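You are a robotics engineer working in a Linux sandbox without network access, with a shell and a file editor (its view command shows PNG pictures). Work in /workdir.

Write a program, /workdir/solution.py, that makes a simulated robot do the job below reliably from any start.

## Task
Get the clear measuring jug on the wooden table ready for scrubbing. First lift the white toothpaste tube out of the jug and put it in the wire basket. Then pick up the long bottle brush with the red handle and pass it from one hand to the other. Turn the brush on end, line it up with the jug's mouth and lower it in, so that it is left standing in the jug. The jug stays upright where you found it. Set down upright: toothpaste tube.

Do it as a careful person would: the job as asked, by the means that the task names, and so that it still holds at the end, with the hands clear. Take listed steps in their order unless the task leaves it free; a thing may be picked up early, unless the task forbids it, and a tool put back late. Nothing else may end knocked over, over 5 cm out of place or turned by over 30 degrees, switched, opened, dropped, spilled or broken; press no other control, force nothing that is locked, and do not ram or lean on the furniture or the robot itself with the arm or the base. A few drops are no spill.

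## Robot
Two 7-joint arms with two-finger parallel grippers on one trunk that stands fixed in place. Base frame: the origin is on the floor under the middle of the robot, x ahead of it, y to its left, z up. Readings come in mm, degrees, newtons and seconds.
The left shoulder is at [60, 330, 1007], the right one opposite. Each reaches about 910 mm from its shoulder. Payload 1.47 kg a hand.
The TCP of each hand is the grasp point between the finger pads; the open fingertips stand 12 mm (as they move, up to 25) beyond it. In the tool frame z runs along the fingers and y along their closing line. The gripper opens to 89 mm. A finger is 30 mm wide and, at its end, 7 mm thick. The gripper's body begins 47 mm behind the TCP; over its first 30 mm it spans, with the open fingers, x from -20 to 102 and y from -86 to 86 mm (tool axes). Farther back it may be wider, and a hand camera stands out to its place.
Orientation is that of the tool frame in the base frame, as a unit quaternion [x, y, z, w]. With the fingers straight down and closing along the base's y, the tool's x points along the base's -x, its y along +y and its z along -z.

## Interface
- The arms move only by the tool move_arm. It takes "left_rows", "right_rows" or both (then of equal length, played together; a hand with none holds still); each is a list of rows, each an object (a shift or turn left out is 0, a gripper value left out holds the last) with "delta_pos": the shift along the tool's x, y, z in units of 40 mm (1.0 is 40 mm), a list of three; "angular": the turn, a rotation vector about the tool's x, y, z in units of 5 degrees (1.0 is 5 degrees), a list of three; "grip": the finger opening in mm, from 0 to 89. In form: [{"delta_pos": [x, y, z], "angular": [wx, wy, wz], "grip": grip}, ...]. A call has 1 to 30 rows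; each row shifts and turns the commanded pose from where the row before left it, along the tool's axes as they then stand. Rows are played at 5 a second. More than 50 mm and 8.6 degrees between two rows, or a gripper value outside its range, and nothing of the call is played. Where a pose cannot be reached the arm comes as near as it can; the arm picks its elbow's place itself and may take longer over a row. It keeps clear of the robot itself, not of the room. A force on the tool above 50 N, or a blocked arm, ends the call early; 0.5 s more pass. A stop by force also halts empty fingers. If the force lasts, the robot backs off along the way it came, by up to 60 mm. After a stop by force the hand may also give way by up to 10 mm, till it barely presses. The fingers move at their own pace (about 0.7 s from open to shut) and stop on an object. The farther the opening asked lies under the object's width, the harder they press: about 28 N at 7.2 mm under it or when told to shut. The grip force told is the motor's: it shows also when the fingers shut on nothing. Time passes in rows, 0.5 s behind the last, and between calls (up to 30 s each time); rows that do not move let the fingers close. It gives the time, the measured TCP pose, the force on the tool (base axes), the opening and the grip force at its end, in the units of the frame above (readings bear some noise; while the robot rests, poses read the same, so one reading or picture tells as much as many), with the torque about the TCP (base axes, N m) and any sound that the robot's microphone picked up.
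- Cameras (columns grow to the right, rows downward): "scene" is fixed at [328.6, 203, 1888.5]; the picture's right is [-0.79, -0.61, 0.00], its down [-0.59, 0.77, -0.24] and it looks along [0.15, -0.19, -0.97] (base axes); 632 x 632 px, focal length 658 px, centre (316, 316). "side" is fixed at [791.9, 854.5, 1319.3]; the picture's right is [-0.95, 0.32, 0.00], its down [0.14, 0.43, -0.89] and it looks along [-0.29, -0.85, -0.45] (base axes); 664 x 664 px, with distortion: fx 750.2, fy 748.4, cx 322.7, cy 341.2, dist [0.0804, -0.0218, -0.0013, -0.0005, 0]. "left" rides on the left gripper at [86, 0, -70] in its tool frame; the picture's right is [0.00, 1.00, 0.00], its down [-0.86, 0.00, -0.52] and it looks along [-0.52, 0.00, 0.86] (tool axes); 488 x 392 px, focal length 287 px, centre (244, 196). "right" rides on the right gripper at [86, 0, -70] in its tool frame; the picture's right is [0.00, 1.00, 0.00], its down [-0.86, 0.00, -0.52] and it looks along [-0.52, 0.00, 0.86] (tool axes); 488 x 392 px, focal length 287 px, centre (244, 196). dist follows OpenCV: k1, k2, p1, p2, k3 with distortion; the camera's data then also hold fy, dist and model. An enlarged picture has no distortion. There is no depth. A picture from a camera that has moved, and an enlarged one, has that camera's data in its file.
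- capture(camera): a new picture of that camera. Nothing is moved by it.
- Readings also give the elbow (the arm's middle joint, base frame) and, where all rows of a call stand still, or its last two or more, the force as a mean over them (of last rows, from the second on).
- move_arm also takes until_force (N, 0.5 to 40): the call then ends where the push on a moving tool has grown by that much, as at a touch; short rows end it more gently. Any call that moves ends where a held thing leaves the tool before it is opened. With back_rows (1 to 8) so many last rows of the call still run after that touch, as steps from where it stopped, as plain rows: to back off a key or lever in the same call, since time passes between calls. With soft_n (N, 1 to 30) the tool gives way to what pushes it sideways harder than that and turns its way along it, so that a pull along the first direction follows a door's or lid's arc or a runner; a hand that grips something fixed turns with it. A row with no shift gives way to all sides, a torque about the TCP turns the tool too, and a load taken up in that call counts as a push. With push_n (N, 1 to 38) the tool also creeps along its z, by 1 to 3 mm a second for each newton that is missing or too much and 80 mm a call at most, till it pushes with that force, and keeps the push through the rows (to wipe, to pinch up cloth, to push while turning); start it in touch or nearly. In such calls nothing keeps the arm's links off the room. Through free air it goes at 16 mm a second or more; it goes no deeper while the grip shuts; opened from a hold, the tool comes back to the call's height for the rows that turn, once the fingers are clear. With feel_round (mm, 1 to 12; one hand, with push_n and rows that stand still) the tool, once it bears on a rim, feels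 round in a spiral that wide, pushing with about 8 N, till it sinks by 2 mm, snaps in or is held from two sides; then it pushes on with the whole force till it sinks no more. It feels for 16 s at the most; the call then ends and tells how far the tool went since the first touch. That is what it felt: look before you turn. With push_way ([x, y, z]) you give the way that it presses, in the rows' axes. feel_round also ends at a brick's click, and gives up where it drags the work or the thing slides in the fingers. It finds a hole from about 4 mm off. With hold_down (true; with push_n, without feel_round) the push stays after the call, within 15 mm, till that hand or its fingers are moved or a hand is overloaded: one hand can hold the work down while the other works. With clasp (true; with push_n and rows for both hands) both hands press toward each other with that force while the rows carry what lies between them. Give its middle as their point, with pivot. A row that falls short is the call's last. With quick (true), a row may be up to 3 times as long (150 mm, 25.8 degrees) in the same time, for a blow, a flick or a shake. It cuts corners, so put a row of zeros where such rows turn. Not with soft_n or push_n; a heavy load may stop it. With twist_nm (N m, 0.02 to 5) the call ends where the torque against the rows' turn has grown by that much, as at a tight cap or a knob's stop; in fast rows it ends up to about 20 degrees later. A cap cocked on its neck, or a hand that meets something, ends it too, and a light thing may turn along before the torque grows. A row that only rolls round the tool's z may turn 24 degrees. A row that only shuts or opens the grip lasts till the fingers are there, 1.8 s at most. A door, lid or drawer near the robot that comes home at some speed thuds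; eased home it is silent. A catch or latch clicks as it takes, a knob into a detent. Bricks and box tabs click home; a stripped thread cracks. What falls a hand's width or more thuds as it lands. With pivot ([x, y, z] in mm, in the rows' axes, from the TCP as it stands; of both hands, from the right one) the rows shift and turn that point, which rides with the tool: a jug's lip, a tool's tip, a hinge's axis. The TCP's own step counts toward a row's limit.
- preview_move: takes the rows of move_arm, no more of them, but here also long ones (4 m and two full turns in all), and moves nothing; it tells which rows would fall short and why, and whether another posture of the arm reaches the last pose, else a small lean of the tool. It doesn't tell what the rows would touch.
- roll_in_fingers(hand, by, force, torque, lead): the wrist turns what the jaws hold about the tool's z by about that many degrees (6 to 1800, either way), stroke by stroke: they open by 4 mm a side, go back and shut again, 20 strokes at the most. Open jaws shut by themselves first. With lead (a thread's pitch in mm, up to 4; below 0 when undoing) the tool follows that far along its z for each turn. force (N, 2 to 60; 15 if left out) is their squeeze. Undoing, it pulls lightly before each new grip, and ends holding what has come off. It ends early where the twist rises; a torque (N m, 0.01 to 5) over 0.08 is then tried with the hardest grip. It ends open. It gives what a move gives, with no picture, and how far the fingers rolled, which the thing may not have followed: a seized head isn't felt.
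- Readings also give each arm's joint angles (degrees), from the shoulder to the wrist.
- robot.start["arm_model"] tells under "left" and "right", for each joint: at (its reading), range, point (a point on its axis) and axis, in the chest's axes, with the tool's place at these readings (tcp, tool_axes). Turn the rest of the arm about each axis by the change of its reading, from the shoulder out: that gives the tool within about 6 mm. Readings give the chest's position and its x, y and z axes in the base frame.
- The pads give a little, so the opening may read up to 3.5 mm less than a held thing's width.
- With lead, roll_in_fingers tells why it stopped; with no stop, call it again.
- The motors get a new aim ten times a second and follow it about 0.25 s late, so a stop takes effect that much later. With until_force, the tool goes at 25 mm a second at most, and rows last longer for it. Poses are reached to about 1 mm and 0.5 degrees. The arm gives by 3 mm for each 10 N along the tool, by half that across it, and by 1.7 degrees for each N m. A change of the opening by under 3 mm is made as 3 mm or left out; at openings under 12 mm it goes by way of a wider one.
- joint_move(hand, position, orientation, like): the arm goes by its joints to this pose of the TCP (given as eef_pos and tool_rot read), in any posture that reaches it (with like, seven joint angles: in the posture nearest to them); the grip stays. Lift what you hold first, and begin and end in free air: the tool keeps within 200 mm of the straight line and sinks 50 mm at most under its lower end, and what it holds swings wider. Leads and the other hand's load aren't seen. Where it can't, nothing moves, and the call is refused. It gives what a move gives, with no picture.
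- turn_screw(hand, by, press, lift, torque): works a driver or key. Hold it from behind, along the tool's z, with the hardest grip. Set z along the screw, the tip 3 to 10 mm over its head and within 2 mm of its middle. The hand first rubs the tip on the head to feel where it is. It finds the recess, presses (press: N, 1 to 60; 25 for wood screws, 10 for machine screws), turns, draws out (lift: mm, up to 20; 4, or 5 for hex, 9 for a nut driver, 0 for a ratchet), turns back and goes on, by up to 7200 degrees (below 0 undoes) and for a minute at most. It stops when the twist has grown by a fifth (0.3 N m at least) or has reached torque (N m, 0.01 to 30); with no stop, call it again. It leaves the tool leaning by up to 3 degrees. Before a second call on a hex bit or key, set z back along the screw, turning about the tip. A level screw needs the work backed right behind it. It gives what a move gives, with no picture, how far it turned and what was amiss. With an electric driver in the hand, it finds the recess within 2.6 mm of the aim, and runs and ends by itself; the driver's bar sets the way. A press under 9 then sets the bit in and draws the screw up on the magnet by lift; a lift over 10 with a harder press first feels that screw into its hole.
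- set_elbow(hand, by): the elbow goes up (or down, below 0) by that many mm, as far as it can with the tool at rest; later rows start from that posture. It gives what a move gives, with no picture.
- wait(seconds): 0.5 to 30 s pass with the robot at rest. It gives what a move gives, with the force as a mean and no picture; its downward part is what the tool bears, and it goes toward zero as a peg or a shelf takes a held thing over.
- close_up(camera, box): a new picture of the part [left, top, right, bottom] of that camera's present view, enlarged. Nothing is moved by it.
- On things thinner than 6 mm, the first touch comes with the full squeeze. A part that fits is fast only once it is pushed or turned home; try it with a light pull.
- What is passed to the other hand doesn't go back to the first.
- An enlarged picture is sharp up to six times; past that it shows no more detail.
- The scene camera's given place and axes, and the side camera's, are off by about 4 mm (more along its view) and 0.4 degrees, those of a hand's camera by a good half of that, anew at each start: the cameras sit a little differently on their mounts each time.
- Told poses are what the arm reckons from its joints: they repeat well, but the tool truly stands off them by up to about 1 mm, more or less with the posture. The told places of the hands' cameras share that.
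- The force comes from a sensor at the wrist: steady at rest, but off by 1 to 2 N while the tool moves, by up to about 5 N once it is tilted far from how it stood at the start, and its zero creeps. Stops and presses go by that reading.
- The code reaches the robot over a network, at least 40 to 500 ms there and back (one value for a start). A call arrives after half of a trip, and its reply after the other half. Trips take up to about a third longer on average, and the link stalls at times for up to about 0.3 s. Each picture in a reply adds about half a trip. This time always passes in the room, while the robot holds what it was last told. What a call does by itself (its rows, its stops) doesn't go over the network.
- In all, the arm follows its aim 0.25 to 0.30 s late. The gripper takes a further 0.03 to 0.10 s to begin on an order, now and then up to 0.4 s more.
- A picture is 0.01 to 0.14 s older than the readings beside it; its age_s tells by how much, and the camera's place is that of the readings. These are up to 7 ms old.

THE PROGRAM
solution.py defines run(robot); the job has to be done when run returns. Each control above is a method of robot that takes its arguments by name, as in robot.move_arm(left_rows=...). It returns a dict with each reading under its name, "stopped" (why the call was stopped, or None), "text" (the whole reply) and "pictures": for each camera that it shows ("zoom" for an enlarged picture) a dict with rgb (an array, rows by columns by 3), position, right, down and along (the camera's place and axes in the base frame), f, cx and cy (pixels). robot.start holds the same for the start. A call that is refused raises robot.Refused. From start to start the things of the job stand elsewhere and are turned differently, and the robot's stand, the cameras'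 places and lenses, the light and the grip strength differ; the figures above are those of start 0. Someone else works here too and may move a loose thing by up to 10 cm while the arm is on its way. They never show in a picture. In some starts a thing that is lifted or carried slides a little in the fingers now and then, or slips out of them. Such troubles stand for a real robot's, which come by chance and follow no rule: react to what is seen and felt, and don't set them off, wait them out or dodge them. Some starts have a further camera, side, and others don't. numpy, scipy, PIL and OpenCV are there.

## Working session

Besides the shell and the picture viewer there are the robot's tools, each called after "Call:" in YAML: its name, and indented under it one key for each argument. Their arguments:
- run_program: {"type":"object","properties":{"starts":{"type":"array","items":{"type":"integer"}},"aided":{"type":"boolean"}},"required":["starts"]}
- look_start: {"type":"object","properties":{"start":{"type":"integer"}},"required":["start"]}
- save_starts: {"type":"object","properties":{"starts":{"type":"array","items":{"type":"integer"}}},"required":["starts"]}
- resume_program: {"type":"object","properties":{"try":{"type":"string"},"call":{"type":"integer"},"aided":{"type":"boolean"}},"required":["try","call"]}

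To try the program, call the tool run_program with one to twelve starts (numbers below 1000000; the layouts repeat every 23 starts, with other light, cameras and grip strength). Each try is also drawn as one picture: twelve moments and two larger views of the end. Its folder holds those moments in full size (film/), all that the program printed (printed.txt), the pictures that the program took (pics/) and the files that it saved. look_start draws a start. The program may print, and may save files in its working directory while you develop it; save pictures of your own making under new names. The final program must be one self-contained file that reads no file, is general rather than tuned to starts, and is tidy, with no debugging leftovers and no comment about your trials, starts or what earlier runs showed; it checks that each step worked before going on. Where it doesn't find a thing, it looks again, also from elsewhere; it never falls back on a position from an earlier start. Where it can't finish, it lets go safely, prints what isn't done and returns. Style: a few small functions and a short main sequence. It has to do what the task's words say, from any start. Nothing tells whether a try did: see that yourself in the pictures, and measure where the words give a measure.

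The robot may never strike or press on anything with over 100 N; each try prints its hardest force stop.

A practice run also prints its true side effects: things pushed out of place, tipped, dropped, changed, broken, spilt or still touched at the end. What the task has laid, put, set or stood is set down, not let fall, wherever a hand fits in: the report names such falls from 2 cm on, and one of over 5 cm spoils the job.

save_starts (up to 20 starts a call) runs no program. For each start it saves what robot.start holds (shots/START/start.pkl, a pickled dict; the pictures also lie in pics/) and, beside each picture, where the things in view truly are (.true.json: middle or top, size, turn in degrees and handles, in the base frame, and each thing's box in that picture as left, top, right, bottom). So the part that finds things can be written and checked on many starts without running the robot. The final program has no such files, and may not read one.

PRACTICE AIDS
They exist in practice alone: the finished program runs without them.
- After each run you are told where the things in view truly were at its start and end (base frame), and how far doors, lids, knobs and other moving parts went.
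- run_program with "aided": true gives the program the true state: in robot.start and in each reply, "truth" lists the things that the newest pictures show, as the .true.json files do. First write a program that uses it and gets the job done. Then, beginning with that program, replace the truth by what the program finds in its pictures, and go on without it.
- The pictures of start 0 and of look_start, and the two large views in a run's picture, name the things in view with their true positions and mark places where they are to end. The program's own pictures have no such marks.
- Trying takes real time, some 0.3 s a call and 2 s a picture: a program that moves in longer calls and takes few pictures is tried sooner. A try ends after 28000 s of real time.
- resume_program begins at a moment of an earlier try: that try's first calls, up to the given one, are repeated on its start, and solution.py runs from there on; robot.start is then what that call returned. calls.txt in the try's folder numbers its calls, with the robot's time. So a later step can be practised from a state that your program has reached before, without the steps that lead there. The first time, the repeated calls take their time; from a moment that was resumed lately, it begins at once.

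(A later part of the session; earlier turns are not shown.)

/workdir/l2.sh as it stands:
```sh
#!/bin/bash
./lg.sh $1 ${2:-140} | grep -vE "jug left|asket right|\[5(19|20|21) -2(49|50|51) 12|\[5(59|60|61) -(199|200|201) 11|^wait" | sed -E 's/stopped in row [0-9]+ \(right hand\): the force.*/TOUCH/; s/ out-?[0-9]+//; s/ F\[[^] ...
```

Call:
run_program:
  starts: [13,0,2,8,10,19]
  aided: true

```text
start 13: the program ran to its end; ended at 230 s after 133 calls; force stops 0; side effects: none; picture: runs/052_start13/film.png
truly, at the start (base frame, mm): toothpaste tube middle [730.0, 185.0, 836.0], turned -90.0 degrees; basket top [535.0, -164.0, 755.0], turned -126.0 degrees; bottle brush middle [592.0, 326.0, 782.0], turned -177.0 degrees; measuring jug middle [730.0, 170.0, 822.0], turned -90.0 degrees
truly, at the end (base frame, mm): toothpaste tube middle [544.0, -179.0, 837.0], turned -72.0 degrees; basket top [530.0, -170.0, 755.0], turned -126.0 degrees; bottle brush middle [592.0, 326.0, 782.0], turned -177.0 degrees; measuring jug middle [730.0, 170.0, 822.0], turned -90.0 degrees; wire basket middle [530.0, -170.0, 825.0], turned -126.0 degrees
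truly, parts that move: navy bottle lid turns from 0 (shut) to 150 (open) degrees: -0 at the start, -0 to -0 on the way, -0 at the end; navy bottle lid turns from 0 (shut) to 150 (open) degrees: -0 at the start, -0 to -0 on the way, -0 at the end; yellow bottle lid turns from 0 (shut) to 150 (open) degrees: -0 at the start, -0 to -0 on the way, -0 at the end; cream bottle lid turns from 0 (shut) to 150 (open) degrees: -0 at the start, -0 to -0 on the way, -0 at the end; navy bottle lid turns from 0 (shut) to 150 (open) degrees: -0 at the start, -0 to -0 on the way, -0 at the end
TOPPLED outside [632.  -5. 909.]
move_tube: test topple
move_tube: stopped in row 6 (right hand): the force on the tool changed by as much as was asked; the commanded pose now lies on the row's line, as far along as the tool got
move_tube: stopped in row 7 (right hand): the force on the tool changed by as much as was asked; the commanded pose now lies on the row's line, as far along as the tool got
Done.

start 0: the program ran to its end; ended at 449 s after 306 calls; force stops 0; side effects: none; picture: runs/052_start0/film.png
truly, at the start (base frame, mm): toothpaste tube middle [730.0, 131.0, 836.0], turned -90.0 degrees; basket top [506.0, -288.0, 755.0], turned 84.0 degrees; bottle brush middle [576.0, 270.0, 782.0], turned 105.0 degrees; measuring jug middle [730.0, 116.0, 822.0], turned -90.0 degrees; wire basket middle [506.0, -288.0, 825.0], turned 84.0 degrees
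truly, at the end (base frame, mm): toothpaste tube middle [552.0, -295.0, 837.0], turned -85.0 degrees; basket top [509.0, -287.0, 755.0], turned 84.0 degrees; bottle brush middle [576.0, 270.0, 782.0], turned 105.0 degrees; measuring jug middle [730.0, 116.0, 822.0], turned -90.0 degrees; wire basket middle [509.0, -287.0, 825.0], turned 84.0 degrees
truly, parts that move: navy bottle lid turns from 0 (shut) to 150 (open) degrees: -0 at the start, -0 to -0 on the way, -0 at the end; navy bottle lid turns from 0 (shut) to 150 (open) degrees: -0 at the start, -0 to -0 on the way, -0 at the end; cream bottle lid turns from 0 (shut) to 150 (open) degrees: -0 at the start, -0 to -0 on the way, -0 at the end; yellow bottle lid turns from 0 (shut) to 150 (open) degrees: -0 at the start, -0 to -0 on the way, -0 at the end; navy bottle lid turns from 0 (shut) to 150 (open) degrees: -0 at the start, -0 to -0 on the way, -0 at the end
TOPPLED inside [ 566. -260.  905.]
move_tube: test topple
move_tube: the toothpaste tube slipped out of the right hand
move_tube: stopped (right hand): the held thing left the tool; the commanded pose is now the measured one
grip exists
DRAW [-28. -28.   0.]
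move_tube: the toothpaste tube slipped out of the right hand
move_tube: the toothpaste tube slipped out of the right hand
Done.

start 2: the program ran to its end; ended at 367 s after 224 calls; force stops 0; side effects: bottle brush was dragged, not carried; picture: runs/052_start2/film.png
truly, at the start (base frame, mm): toothpaste tube middle [730.0, 119.0, 836.0], turned -90.0 degrees; basket top [536.0, -222.0, 755.0], turned -171.0 degrees; bottle brush middle [514.0, 156.0, 782.0], turned 82.0 degrees; measuring jug middle [730.0, 104.0, 822.0], turned -90.0 degrees; wire basket middle [536.0, -222.0, 825.0], turned -171.0 degrees
truly, at the end (base frame, mm): toothpaste tube middle [551.0, -217.0, 837.0], turned 101.0 degrees; basket top [536.0, -222.0, 755.0], turned -171.0 degrees; bottle brush middle [484.0, 157.0, 782.0], turned 79.0 degrees; measuring jug middle [730.0, 104.0, 822.0], turned -90.0 degrees; wire basket middle [536.0, -222.0, 825.0], turned -171.0 degrees; wet wipe middle [878.0, -136.0, 759.0], its own corners [[890.0, -117.0, 756.0], [925.0, -95.0, 753.0], [830.0, -183.0, 772.0], [838.0, -195.0, 750.0]], 27% lying open
truly, parts that move: cream bottle lid turns from 0 (shut) to 150 (open) degrees: -0 at the start, -0 to -0 on the way, -0 at the end; yellow bottle lid turns from 0 (shut) to 150 (open) degrees: -0 at the start, -0 to -0 on the way, -0 at the end; navy bottle lid turns from 0 (shut) to 150 (open) degrees: -0 at the start, -0 to -0 on the way, -0 at the end; navy bottle lid turns from 0 (shut) to 150 (open) degrees: -0 at the start, -0 to -0 on the way, -0 at the end; navy bottle lid turns from 0 (shut) to 150 (open) degrees: -0 at the start, -0 to -0 on the way, -0 at the end
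TOPPLED inside [ 510. -174.  909.]
move_tube: test topple
grip exists
DRAW [-39. -10.   0.]
move_tube: the toothpaste tube slipped out of the right hand
move_tube: the tube has slid down in the fingers
Done.

start 8: the program ran to its end; ended at 299 s after 195 calls; force stops 0; side effects: none; picture: runs/052_start8/film.png
truly, at the start (base frame, mm): toothpaste tube middle [730.0, 2.0, 836.0], turned -90.0 degrees; basket top [506.0, -266.0, 755.0], turned 94.0 degrees; bottle brush middle [475.0, 255.0, 782.0], turned -100.0 degrees; measuring jug middle [730.0, -13.0, 822.0], turned -90.0 degrees; wire basket middle [506.0, -266.0, 825.0], turned 94.0 degrees
truly, at the end (base frame, mm): toothpaste tube middle [532.0, -266.0, 837.0], turned -83.0 degrees; basket top [497.0, -267.0, 755.0], turned 95.0 degrees; bottle brush middle [476.0, 255.0, 782.0], turned -101.0 degrees; measuring jug middle [730.0, -13.0, 822.0], turned -90.0 degrees; wire basket middle [497.0, -267.0, 825.0], turned 95.0 degrees; navy bottle lid middle [994.0, -224.0, 922.0], turned to -0.0 degrees (shut 0.0, open 150.0)
truly, parts that move: navy bottle lid turns from 0 (shut) to 150 (open) degrees: -0 at the start, -0 to -0 on the way, -0 at the end; navy bottle lid turns from 0 (shut) to 150 (open) degrees: -0 at the start, -0 to -0 on the way, -0 at the end; cream bottle lid turns from 0 (shut) to 150 (open) degrees: -0 at the start, -0 to -0 on the way, -0 at the end; yellow bottle lid turns from 0 (shut) to 150 (open) degrees: -0 at the start, -0 to -0 on the way, -0 at the end; navy bottle lid turns from 0 (shut) to 150 (open) degrees: -0 at the start, -0 to -0 on the way, -0 at the end
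TOPPLED outside [ 649. -230.  899.]
move_tube: test topple
no grip
DRAW [42. 42.  0.]
move_tube: the toothpaste tube was not seen where it had been
Done.

start 10: the program ran to its end; ended at 174 s after 116 calls; force stops 0; side effects: none; picture: runs/052_start10/film.png
truly, at the start (base frame, mm): toothpaste tube middle [730.0, 74.0, 836.0], turned -90.0 degrees; basket top [509.0, -226.0, 755.0], turned 82.0 degrees; bottle brush middle [466.0, 155.0, 782.0], turned -94.0 degrees; measuring jug middle [730.0, 59.0, 822.0], turned -90.0 degrees; wire basket middle [509.0, -226.0, 825.0], turned 82.0 degrees
truly, at the end (base frame, mm): toothpaste tube middle [551.0, -212.0, 837.0], turned 15.0 degrees; basket top [500.0, -224.0, 755.0], turned 82.0 degrees; bottle brush middle [466.0, 155.0, 782.0], turned -94.0 degrees; measuring jug middle [730.0, 59.0, 822.0], turned -90.0 degrees; wire basket middle [500.0, -224.0, 825.0], turned 82.0 degrees; navy bottle lid middle [995.0, -151.0, 922.0], turned to -0.0 degrees (shut 0.0, open 150.0); wet wipe middle [879.0, -136.0, 759.0], its own corners [[890.0, -117.0, 756.0], [925.0, -94.0, 753.0], [830.0, -183.0, 772.0], [838.0, -195.0, 750.0]], 27% lying open
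truly, parts that move: navy bottle lid turns from 0 (shut) to 150 (open) degrees: -0 at the start, -0 to -0 on the way, -0 at the end; navy bottle lid turns from 0 (shut) to 150 (open) degrees: -0 at the start, -0 to -0 on the way, -0 at the end; cream bottle lid turns from 0 (shut) to 150 (open) degrees: -0 at the start, -0 to -0 on the way, -0 at the end; yellow bottle lid turns from 0 (shut) to 150 (open) degrees: -0 at the start, -0 to -0 on the way, -0 at the end; navy bottle lid turns from 0 (shut) to 150 (open) degrees: -0 at the start, -0 to -0 on the way, -0 at the end
TOPPLED outside [ 648. -267.  895.]
move_tube: test topple
move_tube: the toothpaste tube was not seen where it had been
Done.

start 19: the program ran to its end; ended at 249 s after 163 calls; force stops 0; side effects: none; picture: runs/052_start19/film.png
truly, at the start (base frame, mm): toothpaste tube middle [730.0, 132.0, 836.0], turned -90.0 degrees; basket top [558.0, -243.0, 755.0], turned -135.0 degrees; bottle brush middle [507.0, 210.0, 782.0], turned 78.0 degrees; measuring jug middle [730.0, 117.0, 822.0], turned -90.0 degrees; wire basket middle [558.0, -243.0, 825.0], turned -135.0 degrees
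truly, at the end (base frame, mm): toothpaste tube middle [569.0, -250.0, 837.0], turned -176.0 degrees; basket top [558.0, -243.0, 755.0], turned -135.0 degrees; bottle brush middle [507.0, 210.0, 782.0], turned 78.0 degrees; measuring jug middle [730.0, 117.0, 822.0], turned -90.0 degrees; wire basket middle [558.0, -243.0, 825.0], turned -135.0 degrees; wet wipe middle [878.0, -136.0, 759.0], its own corners [[890.0, -117.0, 756.0], [925.0, -95.0, 753.0], [830.0, -183.0, 772.0], [838.0, -195.0, 750.0]], 27% lying open
truly, parts that move: cream bottle lid turns from 0 (shut) to 150 (open) degrees: -0 at the start, -0 to -0 on the way, -0 at the end; yellow bottle lid turns from 0 (shut) to 150 (open) degrees: -0 at the start, -0 to -0 on the way, -0 at the end; navy bottle lid turns from 0 (shut) to 150 (open) degrees: -0 at the start, -0 to -0 on the way, -0 at the end; navy bottle lid turns from 0 (shut) to 150 (open) degrees: -0 at the start, -0 to -0 on the way, -0 at the end; navy bottle lid turns from 0 (shut) to 150 (open) degrees: -0 at the start, -0 to -0 on the way, -0 at the end
TOPPLED inside [ 608. -269.  903.]
move_tube: test topple
move_tube: the toothpaste tube was not seen where it had been
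move_tube: the toothpaste tube slipped out of the right hand
move_tube: the toothpaste tube was not seen where it had been
Done.
```

```bash
cd /workdir; cat lg.sh; for s in 0 2 8; do echo "== $s"; grep -B3 -A16 "PRINT DRAW" runs/052_start$s/log.txt | sed -E 's/ q \[[^]]*\]//; s/  +/ /g; s/\[ /[/g; s/ out-?[0-9]+//' | cut -c1-170; done
```

```text
#!/bin/bash
# lg.sh run : compact log
sed -E "s/ q \[[^]]*\]//; s/\['stops so far[^]]*\]//; s/ F \[ */ F[/; s/  +/ /g; s/\[ /[/g" runs/$1*/log.txt | cut -c1-${2:-200}
== 0
WALLS [[444.0, 375.0, 305.0], [-55.0, -53.0, -50.0]]
CHOSE cost 108 room -2 [557. -303. 787.] z [25.2 -5.9 -96.6] x [12. 99.2 -2.9] 0.2s
PRINT grip exists
PRINT DRAW [-28. -28. 0.]
CHOSE cost -17 room 16 [570. -255. 803.] z [50. 0. -86.6] x [61.2 70.7 35.4] 0.3s
join R t166 [570 -254 1000] y-0 p60 F [0.6 0.2 0.7] op 71.6 0.1 
move R t168 [570 -254 1000] y-0 p60 F [0.6 0.3 0.4] op 0.0 22.8 
move R t171 [570 -255 828] y0 p60 F [0.9 0.4 0.3] op 0.0 22.7 
move R t173 [570 -255 805] y-0 p60 F [0.7 0.6 0.4] op 0.0 22.9 stopped in row 8 (right hand): the force on the tool changed by as much as was a 
move R t175 [543 -282 804] y0 p60 F [1.5 0.8 5.2] op 0.0 23.2 
move R t178 [543 -283 997] y-0 p60 F [0.5 0.4 0.7] op 0.0 22.6 
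join R t180 [606 -351 1101] y-2 p70 F [0.4 0.3 0.6] op 0.0 23.3 
move R t181 [606 -350 1100] y-2 p70 F [0.4 0.2 0.3] op 71.9 0.2 
join L t183 [457 -76 1139] y-70 p-5 F [0.5 -0.1 -0.1] op 88.8 0.0 
SPOT#24 tube left+right t183 0.35/0.81/0.82/0.82 ok p [530 -381 772] tilt 96 (true 96) err [1 -2 -3] 0deg
WALLS [[484.0, 415.0, 345.0], [-63.0, -74.0, -71.0]]
CHOSE cost 108 room 20 [531. -336. 787.] z [25.1 -6.3 -96.6] x [13.5 99. -2.9] 0.2s
join R t190 [484 -324 970] y-15 p75 F [0.8 0.3 0.3] op 71.9 0.2 
move R t191 [484 -324 970] y-15 p75 F [0.8 0.5 0.4] op 58.1 0.1 
SPOT#25 tube right t191 0.69/0.69 ok p [532 -387 772] tilt 96 (true 96) err [0 -8 -3] 0deg
== 2
WALLS [[329.0, 274.0, 225.0], [-72.0, -60.0, -37.0]]
CHOSE cost 110 room 16 [509. -196. 790.] z [15.2 30.4 -94.1] x [95.2 21.2 22.2] 0.2s
PRINT grip exists
PRINT DRAW [-39. -10. 0.]
CHOSE cost -22 room 23 [574. -169. 800.] z [12.9 22.4 -96.6] x [86.6 -50. 0. ] 0.3s
join R t90 [574 -169 1000] y60 p75 F [-0.7 -0.4 0.5] op 71.6 0.1 
move R t92 [574 -168 1000] y59 p75 F [-0.6 -0.5 0.5] op 0.0 22.2 
move R t95 [574 -169 825] y59 p75 F [-0.9 -0.6 0.5] op 0.0 22.8 
move R t98 [574 -169 803] y60 p75 F [-0.7 -0.6 1. ] op 0.0 23.2 stopped in row 8 (right hand): the force on the tool changed by as much as was a 
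move R t100 [538 -179 803] y59 p75 F [0.7 0.1 5.7] op 0.0 23.2 
move R t103 [537 -179 996] y60 p75 F [-0.8 -0.3 0.3] op 0.0 22.6 
join R t105 [536 -182 1100] y17 p70 F [-0.2 0.5 0.5] op 0.0 22.4 
move R t107 [536 -182 1100] y17 p70 F [-0.2 0.1 0.8] op 72.0 0.0 
join L t108 [390 76 1140] y-70 p-5 F [-0.1 0.8 0. ] op 88.8 0.0 
SPOT#11 tube left+right t108 0.42/0.94/0.95 ok p [452 -204 772] tilt 96 (true 96) err [0 -2 -3] 0deg
WALLS [[357.0, 300.0, 247.0], [-73.0, -63.0, -53.0]]
CHOSE cost 108 room 15 [478. -201. 787.] z [-9.7 24. -96.6] x [96.2 27. -2.9] 0.3s
join R t112 [496 -246 970] y113 p75 F [-0.9 -0.6 0.3] op 72.0 0.0 
move R t114 [496 -246 970] y113 p75 F [-1. -0.7 -0.1] op 58.0 0.0 
SPOT#12 tube right t114 0.58/0.59 ok p [447 -205 772] tilt 96 (true 96) err [-6 -3 -3] 0deg
== 8
SPOT#10 tube left+right t79 0.47/0.90/0.98 ok p [646 -205 772] tilt 96 (true 96) err [-1 1 2] 0deg
WALLS [[174.0, 236.0, 303.0], [48.0, 58.0, 68.0]]
PRINT no grip
PRINT DRAW [42. 42. 0.]
CHOSE cost -22 room 23 [666. -292. 800.] z [-22.4 12.9 -96.6] x [50. 86.6 -0. ] 0.6s
join R t84 [666 -292 1000] y150 p75 F [0.5 -0.1 0. ] op 71.5 0.1 
move R t86 [666 -292 1000] y150 p75 F [-0.1 0. -0.1] op 0.0 15.9 
move R t89 [666 -292 825] y150 p75 F [0.2 0.2 0.3] op 0.0 16.0 
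move R t91 [666 -292 798] y150 p75 F [0.1 -0.2 0.4] op 0.0 16.7 stopped in row 9 (right hand): the force on the tool changed by as much as was a 
move R t94 [710 -250 798] y150 p75 F [-1.8 -1.5 5.5] op 0.0 16.4 
move R t97 [707 -250 910] y150 p75 F [-0.3 0.1 0.1] op 0.0 16.7 ['right hand out of reach, approached as far as the arm can: row 9 (row 9: the arm is stretched; short by 
join R t100 [548 -226 1100] y12 p45 F [-0.2 -0.3 0.1] op 0.0 16.3 
move R t101 [548 -226 1100] y12 p45 F [-0.1 -0.2 0.3] op 72.0 0.0 
join L t102 [548 68 1140] y-70 p-5 F [0. -0.4 -0.4] op 88.8 0.0 
SPOT#11 tube left+right t102 0.44/0.93/0.98 ok p [679 -166 772] tilt 96 (true 96) err [-2 2 2] 0deg
WALLS [[127.0, 191.0, 260.0], [83.0, 96.0, 108.0]]
CHOSE cost 101 room 19 [696. -234. 779.] z [-0.7 2.5 -100. ] x [25.3 -96.7 -2.6] 1.0s
join R t108 [698 -239 970] y103 p88 F [-0.3 -0.3 0.3] op 72.0 0.1 
move R t109 [698 -239 970] y103 p88 F [0. 0. 0.1] op 58.0 0.1 
SPOT#12 tube right t109 0.90/0.90 ok p [680 -166 772] tilt 96 (true 96) err [0 3 2] 0deg
```

```bash
cd /workdir && sed -n '/PRINT DRAW/,$p' runs/052_start2/log.txt | sed -E 's/ q \[[^]]*\]//; s/  +/ /g; s/\[ /[/g; s/ out-?[0-9]+//' | cut -c1-150 | sed -n '14,110p'
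```

```text
CHOSE cost 108 room 15 [478. -201. 787.] z [-9.7 24. -96.6] x [96.2 27. -2.9] 0.3s
join R t112 [496 -246 970] y113 p75 F [-0.9 -0.6 0.3] op 72.0 0.0 
move R t114 [496 -246 970] y113 p75 F [-1. -0.7 -0.1] op 58.0 0.0 
SPOT#12 tube right t114 0.58/0.59 ok p [447 -205 772] tilt 96 (true 96) err [-6 -3 -3] 0deg
move R t116 [477 -214 836] y111 p75 F [-0.8 -0.7 0. ] op 58.0 0.1 
SPOT#13 tube right t116 0.58/0.58 ok p [450 -204 772] tilt 96 (true 96) err [-3 -2 -3] 0deg
move R t120 [476 -202 787] y111 p75 F [-0.9 -0.4 0. ] op 58.0 0.1 
move R t121 [476 -201 787] y111 p75 F [-0.9 -0.7 0.3] op 38.0 28.2 
move R t124 [477 -201 972] y112 p75 F [-0.8 -0.7 -1.9] op 37.6 27.8 
move R t125 [478 -201 972] y112 p75 F [-0.9 -0.8 -1.7] op 37.6 28.0 
CHOSE cost 238 room 58 [572. 177. 797.] z [43.5 -16.4 -88.5] x [-20.1 -97.6 8.2] 0.9s
join L t129 [430 471 1200] y-20 p50 F [-0.2 0.4 0. ] op 88.8 0.2 
join R t133 [572 177 1000] y-21 p62 F [0.4 0.9 -0.2] op 37.6 27.8 
move R t136 [572 177 847] y-21 p62 F [0.3 1. -0.1] op 37.6 27.7 
wait R t137 [572 177 847] y-21 p62 F [0.4 0.9 -0.3] op 37.6 27.9 
move R t140 [572 177 801] y-21 p63 F [0.4 0.7 0.5] op 37.6 28.1 stopped in row 14 (right hand): the force on the tool changed by as much as was 
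wait R t142 [572 177 801] y-21 p63 F [0.1 0.9 -0.1] op 37.6 27.6 
move R t143 [571 177 801] y-21 p63 F [0.3 0.7 -0.2] op 37.6 27.9 stopped in row 2 (right hand): the force on the tool changed by as much as was a 
wait R t144 [572 177 801] y-21 p63 F [0.6 0.8 0.1] op 37.6 27.7 
move R t146 [572 177 800] y-21 p63 F [0.3 0.9 -0.2] op 37.6 27.7 stopped in row 2 (right hand): the force on the tool changed by as much as was a 
wait R t147 [572 177 801] y-21 p63 F [0.4 0.9 -0.4] op 37.6 27.6 
move R t148 [572 177 800] y-21 p63 F [0.5 1. -0.2] op 37.6 28.0 stopped in row 2 (right hand): the force on the tool changed by as much as was a 
wait R t149 [572 177 800] y-21 p63 F [0.5 0.9 -0.4] op 37.6 27.8 
move R t151 [573 177 803] y-20 p62 F [1. 0.9 3.9] op 71.6 0.1 
move R t154 [571 177 997] y-21 p62 F [0.6 1. 1.1] op 71.6 0.0 
join R t158 [560 -200 1150] y15 p45 F [-0.3 0.6 1.4] op 71.6 0.0 
join R t160 [513 129 1099] y45 p45 F [-1. 0.1 1. ] op 71.6 0.0 
join L t162 [486 471 1140] y-70 p-5 F [-0.1 0.8 -0.2] op 88.8 0.0 
SPOT#14 tube left+right t162 0.35/0.87/0.95 ok p [586 194 772] tilt 96 (true 96) err [0 3 2] 0deg
WALLS [[100.0, 96.0, 123.0], [289.0, 220.0, 151.0]]
CHOSE cost 31 room 30 [572. 98. 783.] z [5.2 34.6 -93.7] x [-13.9 -92.6 -35. ] 0.3s
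join R t169 [562 28 970] y82 p69 F [-0.7 -0.5 0.1] op 71.6 0.1 
SPOT#15 tube right t169 0.98/0.99 ok p [586 191 772] tilt 96 (true 96) err [0 0 2] 0deg
move R t172 [569 78 829] y82 p70 F [-1. -1. -0.2] op 71.6 0.1 
SPOT#16 tube right t172 0.94/0.94 ok p [586 190 772] tilt 96 (true 96) err [0 -1 2] 0deg
move R t175 [572 94 783] y82 p69 F [-0.9 -0.8 0.3] op 71.6 0.1 
move R t177 [572 93 783] y81 p70 F [-0.6 -0.5 0.1] op 48.0 27.9 
move R t181 [572 93 1039] y82 p69 F [-1.3 -0.3 -1.2] op 48.0 27.7 
move R t182 [572 93 1040] y82 p69 F [-1. -0.3 -1.4] op 48.0 27.6 
CHOSE cost 61 room 43 [584. 155. 846.] z [71.2 65.9 -24.1] x [17.7 16.4 97. ] 0.7s
join R t184 [621 113 1033] y51 p59 F [-0.9 0. -0.8] op 48.0 27.8 
join R t186 [634 125 1034] y44 p52 F [-0.9 0. -0.4] op 48.0 28.0 
join R t187 [640 131 1033] y40 p45 F [-1. 0.3 -0.3] op 48.0 27.9 
join R t189 [583 155 1033] y43 p14 F [-2.4 1.1 0.9] op 48.0 27.9 
move R t191 [584 154 895] y43 p14 F [-2.1 0.7 0.9] op 48.0 27.9 
wait R t192 [584 154 895] y43 p14 F [-2. 0.8 0.8] op 48.0 27.9 
move R t196 [585 155 845] y43 p14 F [-2. 1. 2.3] op 48.0 27.5 stopped in row 15 (right hand): the force on the tool changed by as much as was 
wait R t198 [585 154 845] y43 p14 F [-2.2 1. 2.6] op 48.0 27.3 
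move R t199 [584 154 845] y43 p14 F [-2.1 0.7 2. ] op 72.4 0.0 
move R t202 [585 155 1000] y43 p14 F [-2.5 0.9 2.1] op 72.4 0.0 
join R t205 [560 -200 1150] y15 p45 F [-0.1 1.3 1.4] op 72.4 0.0 
join R t207 [528 103 1099] y43 p45 F [-1. 0.3 1.3] op 72.4 0.0 
join L t208 [502 442 1140] y-70 p-5 F [-0.2 0.9 0.2] op 88.8 0.0 
SPOT#17 tube left+right t208 0.36/0.93/0.99 ok p [646 141 772] tilt 96 (true 96) err [0 2 2] 0deg
WALLS [[34.0, 91.0, 158.0], [232.0, 197.0, 162.0]]
CHOSE cost 24 room 56 [583. 92. 783.] z [37.8 29.1 -87.9] x [-69.6 -53.6 -47.7] 0.2s
join R t215 [502 31 970] y38 p62 F [-0.6 0.3 0.9] op 72.4 0.0 
move R t217 [502 30 970] y38 p62 F [-0.7 0.2 0.7] op 58.4 0.0 
SPOT#18 tube right t217 0.76/0.77 ok p [646 139 772] tilt 96 (true 96) err [0 1 2] 0deg
move R t220 [563 77 828] y37 p61 F [-0.6 0.4 1. ] op 58.4 0.0 
SPOT#19 tube right t220 0.47/0.47 NONE p [649 141 772] tilt 96 (true 96) err [3 2 2] 0deg
move R t223 [586 91 782] y37 p62 F [-0.6 0.2 0.8] op 58.4 0.0 
move R t225 [586 91 783] y38 p62 F [-0.8 0.3 0.9] op 44.8 28.0 
move R t228 [587 91 978] y37 p61 F [-0.2 0.1 0.9] op 0.0 22.5 stopped in row 11 (right hand): the held thing left the tool; the commanded pose ['heard
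PRINT move_tube: the toothpaste tube slipped out of the right hand
move R t229 [587 91 978] y37 p61 F [-0.5 0.4 0.5] op 44.8 0.1 
move R t231 [587 90 1000] y37 p62 F [-0.6 0.1 0.5] op 44.8 0.0 
join R t234 [560 -200 1150] y15 p45 F [-0.7 1.2 1. ] op 44.8 0.1 
join L t237 [429 470 1200] y-20 p50 F [-0.1 0.5 0. ] op 88.8 0.0 
join L t239 [480 260 1199] y-5 p48 F [0.1 0.8 -0.1] op 88.8 0.0 
SPOT#20 jug left t239 0.53/0.53/0.54 ok p [728 118 750] tilt 0 (true 0) err [-2 -1 0] 0deg
SPOT#21 brush left t239 0.64/0.64/0.68 ok p [456 48 762] tilt 94 (true 100) err [-4 0 -1] 5deg
join L t245 [430 470 1200] y-20 p50 F [0.2 0.6 -0.2] op 88.8 0.1 
join R t247 [520 -250 1250] y5 p62 F [-0.1 1. 1.2] op 45.2 0.0 
SPOT#22 asket right t247 0.74/0.75/0.81 ok p [536 -222 750] tilt 0 (true 0) err [0 0 0] 0deg
join R t252 [572 78 1100] y38 p45 F [-1.2 0.5 1. ] op 45.2 0.1 
move R t253 [573 77 1100] y38 p45 F [-1. 0.4 1. ] op 72.0 0.1 
join L t256 [552 412 1139] y-70 p-5 F [-0.1 1.1 0.1] op 88.8 0.1 
SPOT#23 tube left+right t256 0.74/0.42/0.75/0.83 ok p [617 121 754] tilt 0 (true 0) err [-1 0 4] 0deg
CHOSE cost 25 room 12 [617. 121. 904.] z [67.4 46.6 -57.4] x [47.2 32.6 81.9] 0.1s
join R t263 [540 67 970] y35 p35 F [-1.1 0.6 1.5] op 72.0 0.0 
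SPOT#24 tube right t263 0.90/0.92 ok p [618 117 754] tilt 0 (true 0) err [0 -4 4] 0deg
move R t265 [584 94 932] y35 p35 F [-1.1 0.3 1.5] op 72.0 0.0 
SPOT#25 tube right t265 0.81/0.81 ok p [618 118 754] tilt 0 (true 0) err [0 -3 4] 0deg
move R t269 [618 118 905] y35 p35 F [-1.2 0.7 1.6] op 72.0 0.1 
move R t271 [617 118 905] y36 p35 F [-1.1 0.5 1.6] op 55.6 16.5 
move R t273 [618 118 930] y35 p35 F [-1.6 0.4 3.4] op 56.0 15.6 
join R t274 [617 119 1093] y35 p35 F [-1.4 1.1 0.3] op 56.0 15.8 
SPOT#26 tube left t274 0.96/0.97 ok p [625 124 903] tilt 3 (true 2) err [-2 -1 -5] 3deg
PRINT move_tube: the tube has slid down in the fingers
join L t278 [430 470 1200] y-20 p50 F [0.4 0.8 0.2] op 88.8 0.0 
move R t279 [618 118 1123] y35 p35 F [-1.3 0.7 0.2] op 56.0 15.9 
join R t280 [618 119 1094] y35 p35 F [-1.3 0.8 0.2] op 56.0 15.9 
move R t283 [617 117 954] y35 p35 F [-1.3 0.9 0.2] op 56.0 15.9 
wait R t284 [617 118 954] y35 p35 F [-1.1 0.7 0.2] op 56.0 15.7 
move R t286 [618 118 936] y35 p35 F [-1.3 0.9 1.4] op 56.0 15.6 stopped in row 7 (right hand): the force on the tool changed by as much as was a 
wait R t287 [618 118 936] y35 p35 F [-1.3 1. 1.3] op 56.0 15.8 
```

View /workdir/runs/052_start2/film.png

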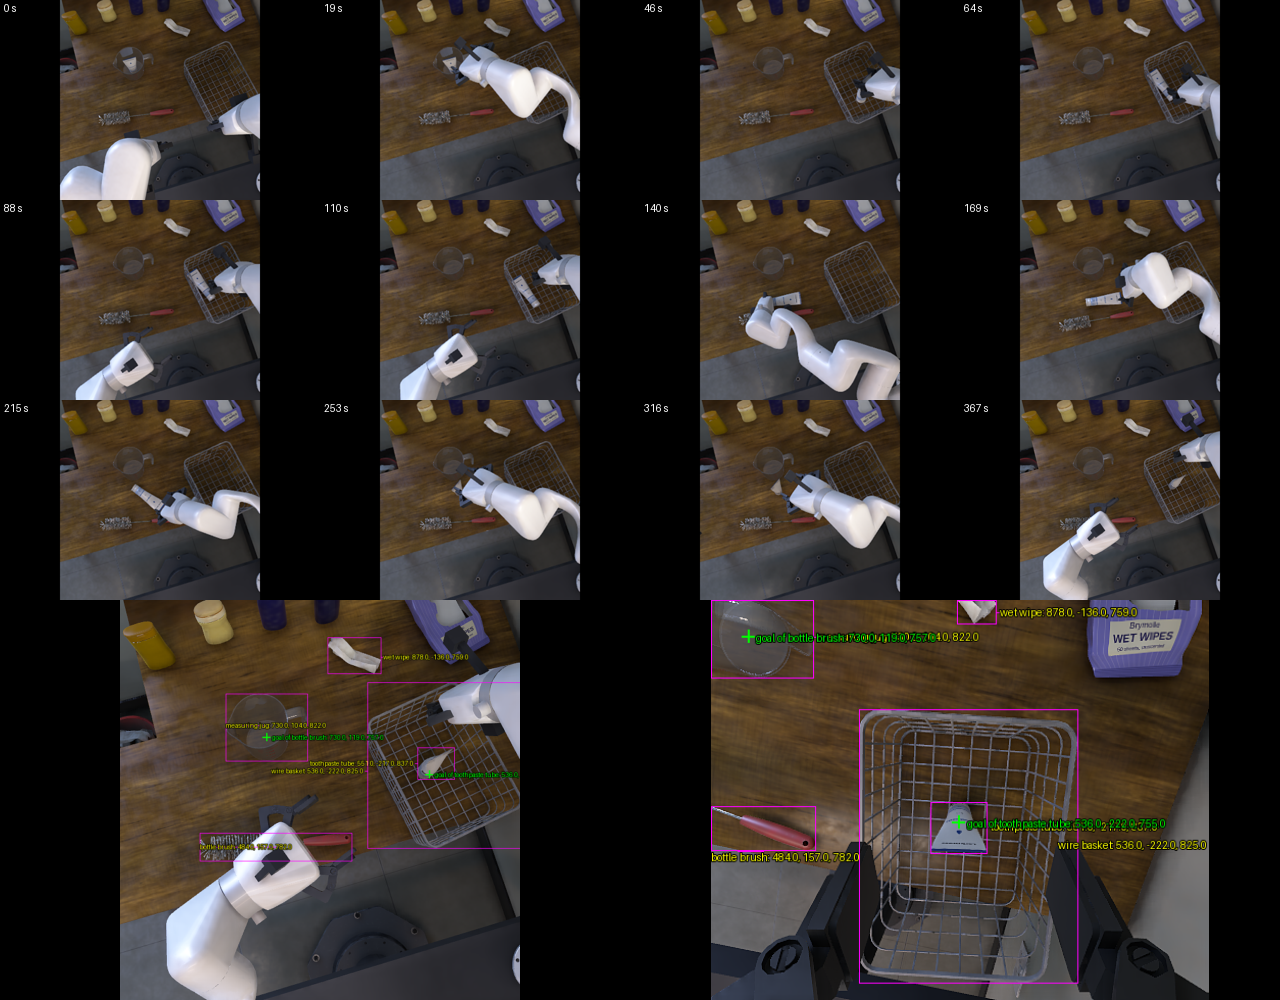

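```bash
cd /workdir && for s in 13 10; do echo "== $s"; sed -n '/CHOSE/,$p' runs/052_start$s/log.txt | sed -E 's/ q \[[^]]*\]//; s/  +/ /g; s/\[ /[/g; s/ out-?[0-9]+//; s/stopped in row [0-9]+ \(right hand\): the force.*/TOUCH/' | grep -vE "jug left|asket right|\[5(19|20|21) -2(49|50|51) 12|\[5(59|60|61) -(199|200|201) 11|^wait|^join L" | cut -c1-130 | sed -n '9,58p'; done
```

```text
== 13
SPOT#6 tube left t43 0.80/0.80 ok p [732 190 936] tilt 2 (true 2) err [2 4 -5] 3deg
CHOSE cost 1 room 1 [632. -5. 909.] z [59.8 10.8 -79.4] x [79.3 -22. 56.8] 0.2s
join R t48 [632 -4 1096] y11 p53 F [0.3 0.1 -1.3] op 55.8 16.1 
move R t51 [632 -5 929] y11 p53 F [0.2 0.1 -1.4] op 55.8 16.5 
move R t54 [633 -4 914] y11 p53 F [0.8 1.5 -1. ] op 55.8 16.4 TOUCH
move R t57 [633 -4 917] y10 p52 F [1.6 2.7 2.3] op 71.1 0.1 
move R t59 [632 -7 998] y10 p53 F [0. -0.1 -0.1] op 71.7 0.0 
PRINT TOPPLED outside [632. -5. 909.]
PRINT move_tube: test topple
SPOT#8 brush left t66 0.74/0.74/0.84 ok p [704 333 762] tilt 94 (true 100) err [0 4 -1] 5deg
join R t82 [503 -24 1100] y34 p45 F [-0.1 0. 0.2] op 71.7 0.0 
SPOT#10 tube left+right t84 0.80/0.43/0.79/0.90 ok p [593 31 754] tilt 0 (true 0) err [0 9 4] 0deg
CHOSE cost 25 room 2 [593. 31. 904.] z [81.8 -5. -57.4] x [57.2 -3.5 81.9] 0.2s
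join R t93 [499 37 970] y-4 p35 F [0. 0.1 0.1] op 71.7 0.0 
SPOT#11 tube right t93 0.96/0.96 ok p [594 25 754] tilt 0 (true 0) err [1 3 4] 0deg
move R t96 [554 27 933] y-4 p35 F [-0.2 0.3 0.1] op 71.7 0.1 
SPOT#12 tube right t96 0.80/0.81 ok p [594 27 754] tilt 0 (true 0) err [1 5 4] 0deg
move R t99 [568 27 922] y-4 p35 F [0. -0.1 0.4] op 71.7 0.5 TOUCH
PRINT move_tube: TOUCH
move R t101 [568 28 1000] y-4 p35 F [0.3 0.4 0. ] op 71.7 0.1 
SPOT#14 brush left t109 0.77/0.77/0.85 ok p [704 333 762] tilt 94 (true 100) err [0 4 -1] 5deg
join R t124 [510 -25 1100] y34 p45 F [0. 0.1 0.1] op 71.7 0.0 
SPOT#16 tube left+right t126 0.80/0.41/0.80/0.89 ok p [593 30 754] tilt 0 (true 0) err [0 8 4] 0deg
CHOSE cost 25 room 2 [593. 30. 904.] z [81.8 -5.1 -57.4] x [57.2 -3.6 81.9] 0.2s
join R t135 [499 36 970] y-3 p35 F [0.1 0.3 0. ] op 71.7 0.2 
SPOT#17 tube right t135 0.95/0.97 ok p [594 25 754] tilt 0 (true 0) err [1 3 4] 1deg
move R t138 [554 28 932] y-3 p35 F [-0.1 0.3 0.1] op 71.7 0.0 
SPOT#18 tube right t138 0.78/0.80 ok p [594 27 754] tilt 0 (true 0) err [1 5 4] 1deg
move R t142 [572 27 921] y-3 p35 F [0.1 1. 1.3] op 71.7 0.1 TOUCH
PRINT move_tube: TOUCH
move R t144 [571 27 999] y-3 p35 F [0.1 0.3 0. ] op 71.7 0.1 
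SPOT#20 brush left t151 0.76/0.76/0.84 ok p [704 333 762] tilt 94 (true 100) err [0 4 -1] 5deg
join R t166 [510 -26 1100] y34 p45 F [0. 0. 0.] op 71.7 0.1 
SPOT#22 tube left+right t168 0.79/0.44/0.80/0.88 ok p [593 30 754] tilt 0 (true 0) err [0 8 4] 1deg
CHOSE cost 25 room 2 [593. 30. 904.] z [81.8 -4.7 -57.4] x [57.3 -3.3 81.9] 0.2s
join R t177 [499 35 970] y-3 p35 F [0. 0.2 0.3] op 71.7 0.1 
SPOT#23 tube right t177 0.96/0.97 ok p [594 25 754] tilt 0 (true 0) err [1 3 4] 1deg
move R t180 [554 27 932] y-4 p35 F [0.1 0.2 0.3] op 71.7 0.0 
SPOT#24 tube right t180 0.79/0.80 ok p [594 27 754] tilt 0 (true 0) err [1 5 4] 1deg
move R t184 [594 27 905] y-3 p35 F [-0.2 0.5 0.5] op 71.7 0.0 
move R t186 [593 27 905] y-3 p35 F [-0.2 0.3 0.3] op 55.8 17.1 
move R t188 [594 27 1092] y-3 p35 F [-0.1 0.2 -1.6] op 55.8 16.8 
SPOT#25 tube left t188 0.85/0.88 ok p [597 27 936] tilt 1 (true 2) err [2 2 -3] 1deg
CHOSE cost 8 room 39 [545. -173. 911.] z [77.1 25. -58.5] x [55.6 18. 81.1] 0.2s
join R t192 [570 -7 1092] y5 p45 F [0. 0.2 -1.2] op 55.8 16.1 
join R t194 [555 -45 1092] y16 p47 F [0.1 0.3 -1.4] op 55.8 16.6 
join R t196 [545 -172 1099] y18 p36 F [0.1 0.3 -1.2] op 55.8 16.7 
SPOT#26 asket left+right t198 0.42/0.41/0.43 ok p [530 -159 750] tilt 0 (true 0) err [0 11 0] 1deg
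SPOT#27 tube left t198 0.82/0.83 ok p [546 -171 940] tilt 2 (true 2) err [3 4 -3] 2deg
move R t211 [545 -173 981] y18 p36 F [0. 0.4 -1.1] op 55.8 16.8 
== 10
SPOT#6 tube left t38 0.68/0.70 ok p [729 79 949] tilt 1 (true 3) err [-4 3 7] 1deg
CHOSE cost 2 room -1 [648. -267. 895.] z [40.7 36.4 -83.8] x [36.6 77.5 51.4] 0.2s
join R t41 [753 -62 1082] y-2 p49 F [-0.1 -0.2 -1.3] op 55.8 20.9 
join R t42 [748 -118 1082] y2 p55 F [0. 0.2 -1.1] op 55.8 20.1 
join R t43 [736 -164 1082] y9 p58 F [-0.5 -0.3 -1.5] op 55.8 20.2 
join R t45 [648 -268 1083] y42 p57 F [0.3 -0.1 -1.5] op 55.8 20.3 
move R t47 [651 -269 917] y42 p56 F [3.7 -0.7 2.4] op 55.8 20.6 
move R t50 [651 -269 916] y42 p57 F [1.5 -0.9 -1.8] op 55.8 20.8 TOUCH
move R t52 [650 -268 916] y42 p57 F [1.2 -0.6 -1.6] op 55.8 20.4 TOUCH
move R t54 [650 -268 915] y42 p57 F [1.8 -0.8 -1.1] op 55.8 20.3 TOUCH
move R t56 [650 -269 913] y42 p57 F [1.5 -1.1 -1.3] op 55.8 20.6 TOUCH
move R t58 [650 -268 916] y41 p57 F [3. -0.7 1.4] op 71.1 0.1 
move R t60 [649 -269 998] y42 p57 F [0.1 -0.2 0.1] op 71.7 0.0 
PRINT TOPPLED outside [648. -267. 895.]
PRINT move_tube: test topple
SPOT#8 brush left t68 0.67/0.67/0.76 ok p [479 264 762] tilt 94 (true 100) err [2 -3 -1] 5deg
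join R t80 [540 -330 1100] y0 p45 F [0.1 0.5 0.1] op 71.7 0.1 
SPOT#10 tube left+right t84 0.76/0.40/0.77/0.90 ok p [658 -299 754] tilt 0 (true 0) err [-2 4 4] 0deg
CHOSE cost 63 room 15 [658. -299. 904.] z [69.6 -43.1 -57.4] x [48.8 -30.2 81.9] 0.2s
join R t94 [578 -250 970] y-32 p35 F [0.5 0.5 0.3] op 71.7 0.1 
move R t95 [578 -249 970] y-32 p35 F [0.2 0.2 0.2] op 33.7 0.1 
SPOT#11 tube right t95 0.67/0.67 ok p [659 -299 754] tilt 0 (true 0) err [-1 4 4] 13deg
move R t97 [577 -250 970] y-32 p35 F [0.3 0.4 0.1] op 33.7 0.0 
PRINT move_tube: the toothpaste tube was not seen where it had been
move R t98 [577 -250 970] y-31 p35 F [0.1 0.3 0.2] op 71.7 0.0 
move R t99 [577 -251 1000] y-31 p35 F [0.2 0.5 -0.2] op 71.7 0.1 
SPOT#13 brush left t104 0.67/0.66/0.76 ok p [479 264 762] tilt 94 (true 100) err [2 -3 -1] 5deg
join R t118 [557 -304 1100] y3 p45 F [0.2 0.2 0.1] op 71.7 0.1 
SPOT#15 tube left+right t121 0.74/0.43/0.74/0.85 ok p [658 -300 754] tilt 0 (true 0) err [-2 3 4] 0deg
CHOSE cost 63 room 15 [658. -300. 904.] z [69.8 -42.9 -57.4] x [48.8 -30.1 81.9] 0.2s
join R t130 [578 -250 970] y-32 p35 F [0.3 0.3 0.4] op 71.7 0.0 
move R t132 [578 -250 970] y-32 p35 F [0.4 0.5 0.1] op 33.7 0.1 
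SPOT#16 tube right t132 0.68/0.67 ok p [659 -299 754] tilt 0 (true 0) err [-1 4 4] 12deg
move R t134 [624 -278 933] y-32 p35 F [-0.1 0.8 0.1] op 33.7 0.0 
SPOT#17 tube right t134 0.56/0.57 ok p [658 -301 754] tilt 0 (true 0) err [-2 2 4] 0deg
move R t137 [658 -302 904] y-32 p35 F [0.2 0.3 -0.1] op 33.7 0.1 
move R t138 [658 -302 904] y-32 p35 F [0.2 0.6 -0.2] op 12.2 20.7 
move R t141 [658 -302 1092] y-31 p35 F [0.7 0.3 -1.2] op 12.2 20.8 
SPOT#18 tube left t141 0.00/0.00 NONE p [660 -303 935] tilt 24 (true 0) err [29 -16 -11] 1deg
CHOSE cost 20 room 22 [547. -212. 904.] z [79.6 19.2 -57.4] x [55.8 13.5 81.9] 0.3s
join R t144 [547 -212 1091] y14 p35 F [0.4 0. -1.3] op 12.2 21.2 
SPOT#19 asket left+right t147 0.34/0.33/0.34 ok p [501 -224 750] tilt 0 (true 0) err [1 0 0] 0deg
SPOT#20 tube left t147 0.89/0.91 ok p [548 -212 938] tilt 0 (true 0) err [-2 0 0] 1deg
move R t157 [548 -213 973] y14 p35 F [0.5 0.3 -1.6] op 12.2 20.9 
move R t162 [550 -212 909] y14 p35 F [0.4 0.1 -0.1] op 12.2 20.5 TOUCH
move R t164 [549 -211 909] y14 p35 F [0.4 0.2 -0.1] op 57.1 0.1 
move R t166 [549 -212 1000] y14 p35 F [0.2 0.1 0.1] op 57.1 0.0 
join R t168 [598 -199 1100] y13 p70 F [0.2 0.3 -0.3] op 57.1 0.1 
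move R t169 [598 -199 1100] y13 p70 F [0.2 -0.1 -0.3] op 72.1 0.1 
SPOT#21 tube left+right t171 0.74/0.44/0.76/0.79 ok p [551 -211 754] tilt 0 (true 0) err [0 1 0] 1deg
```

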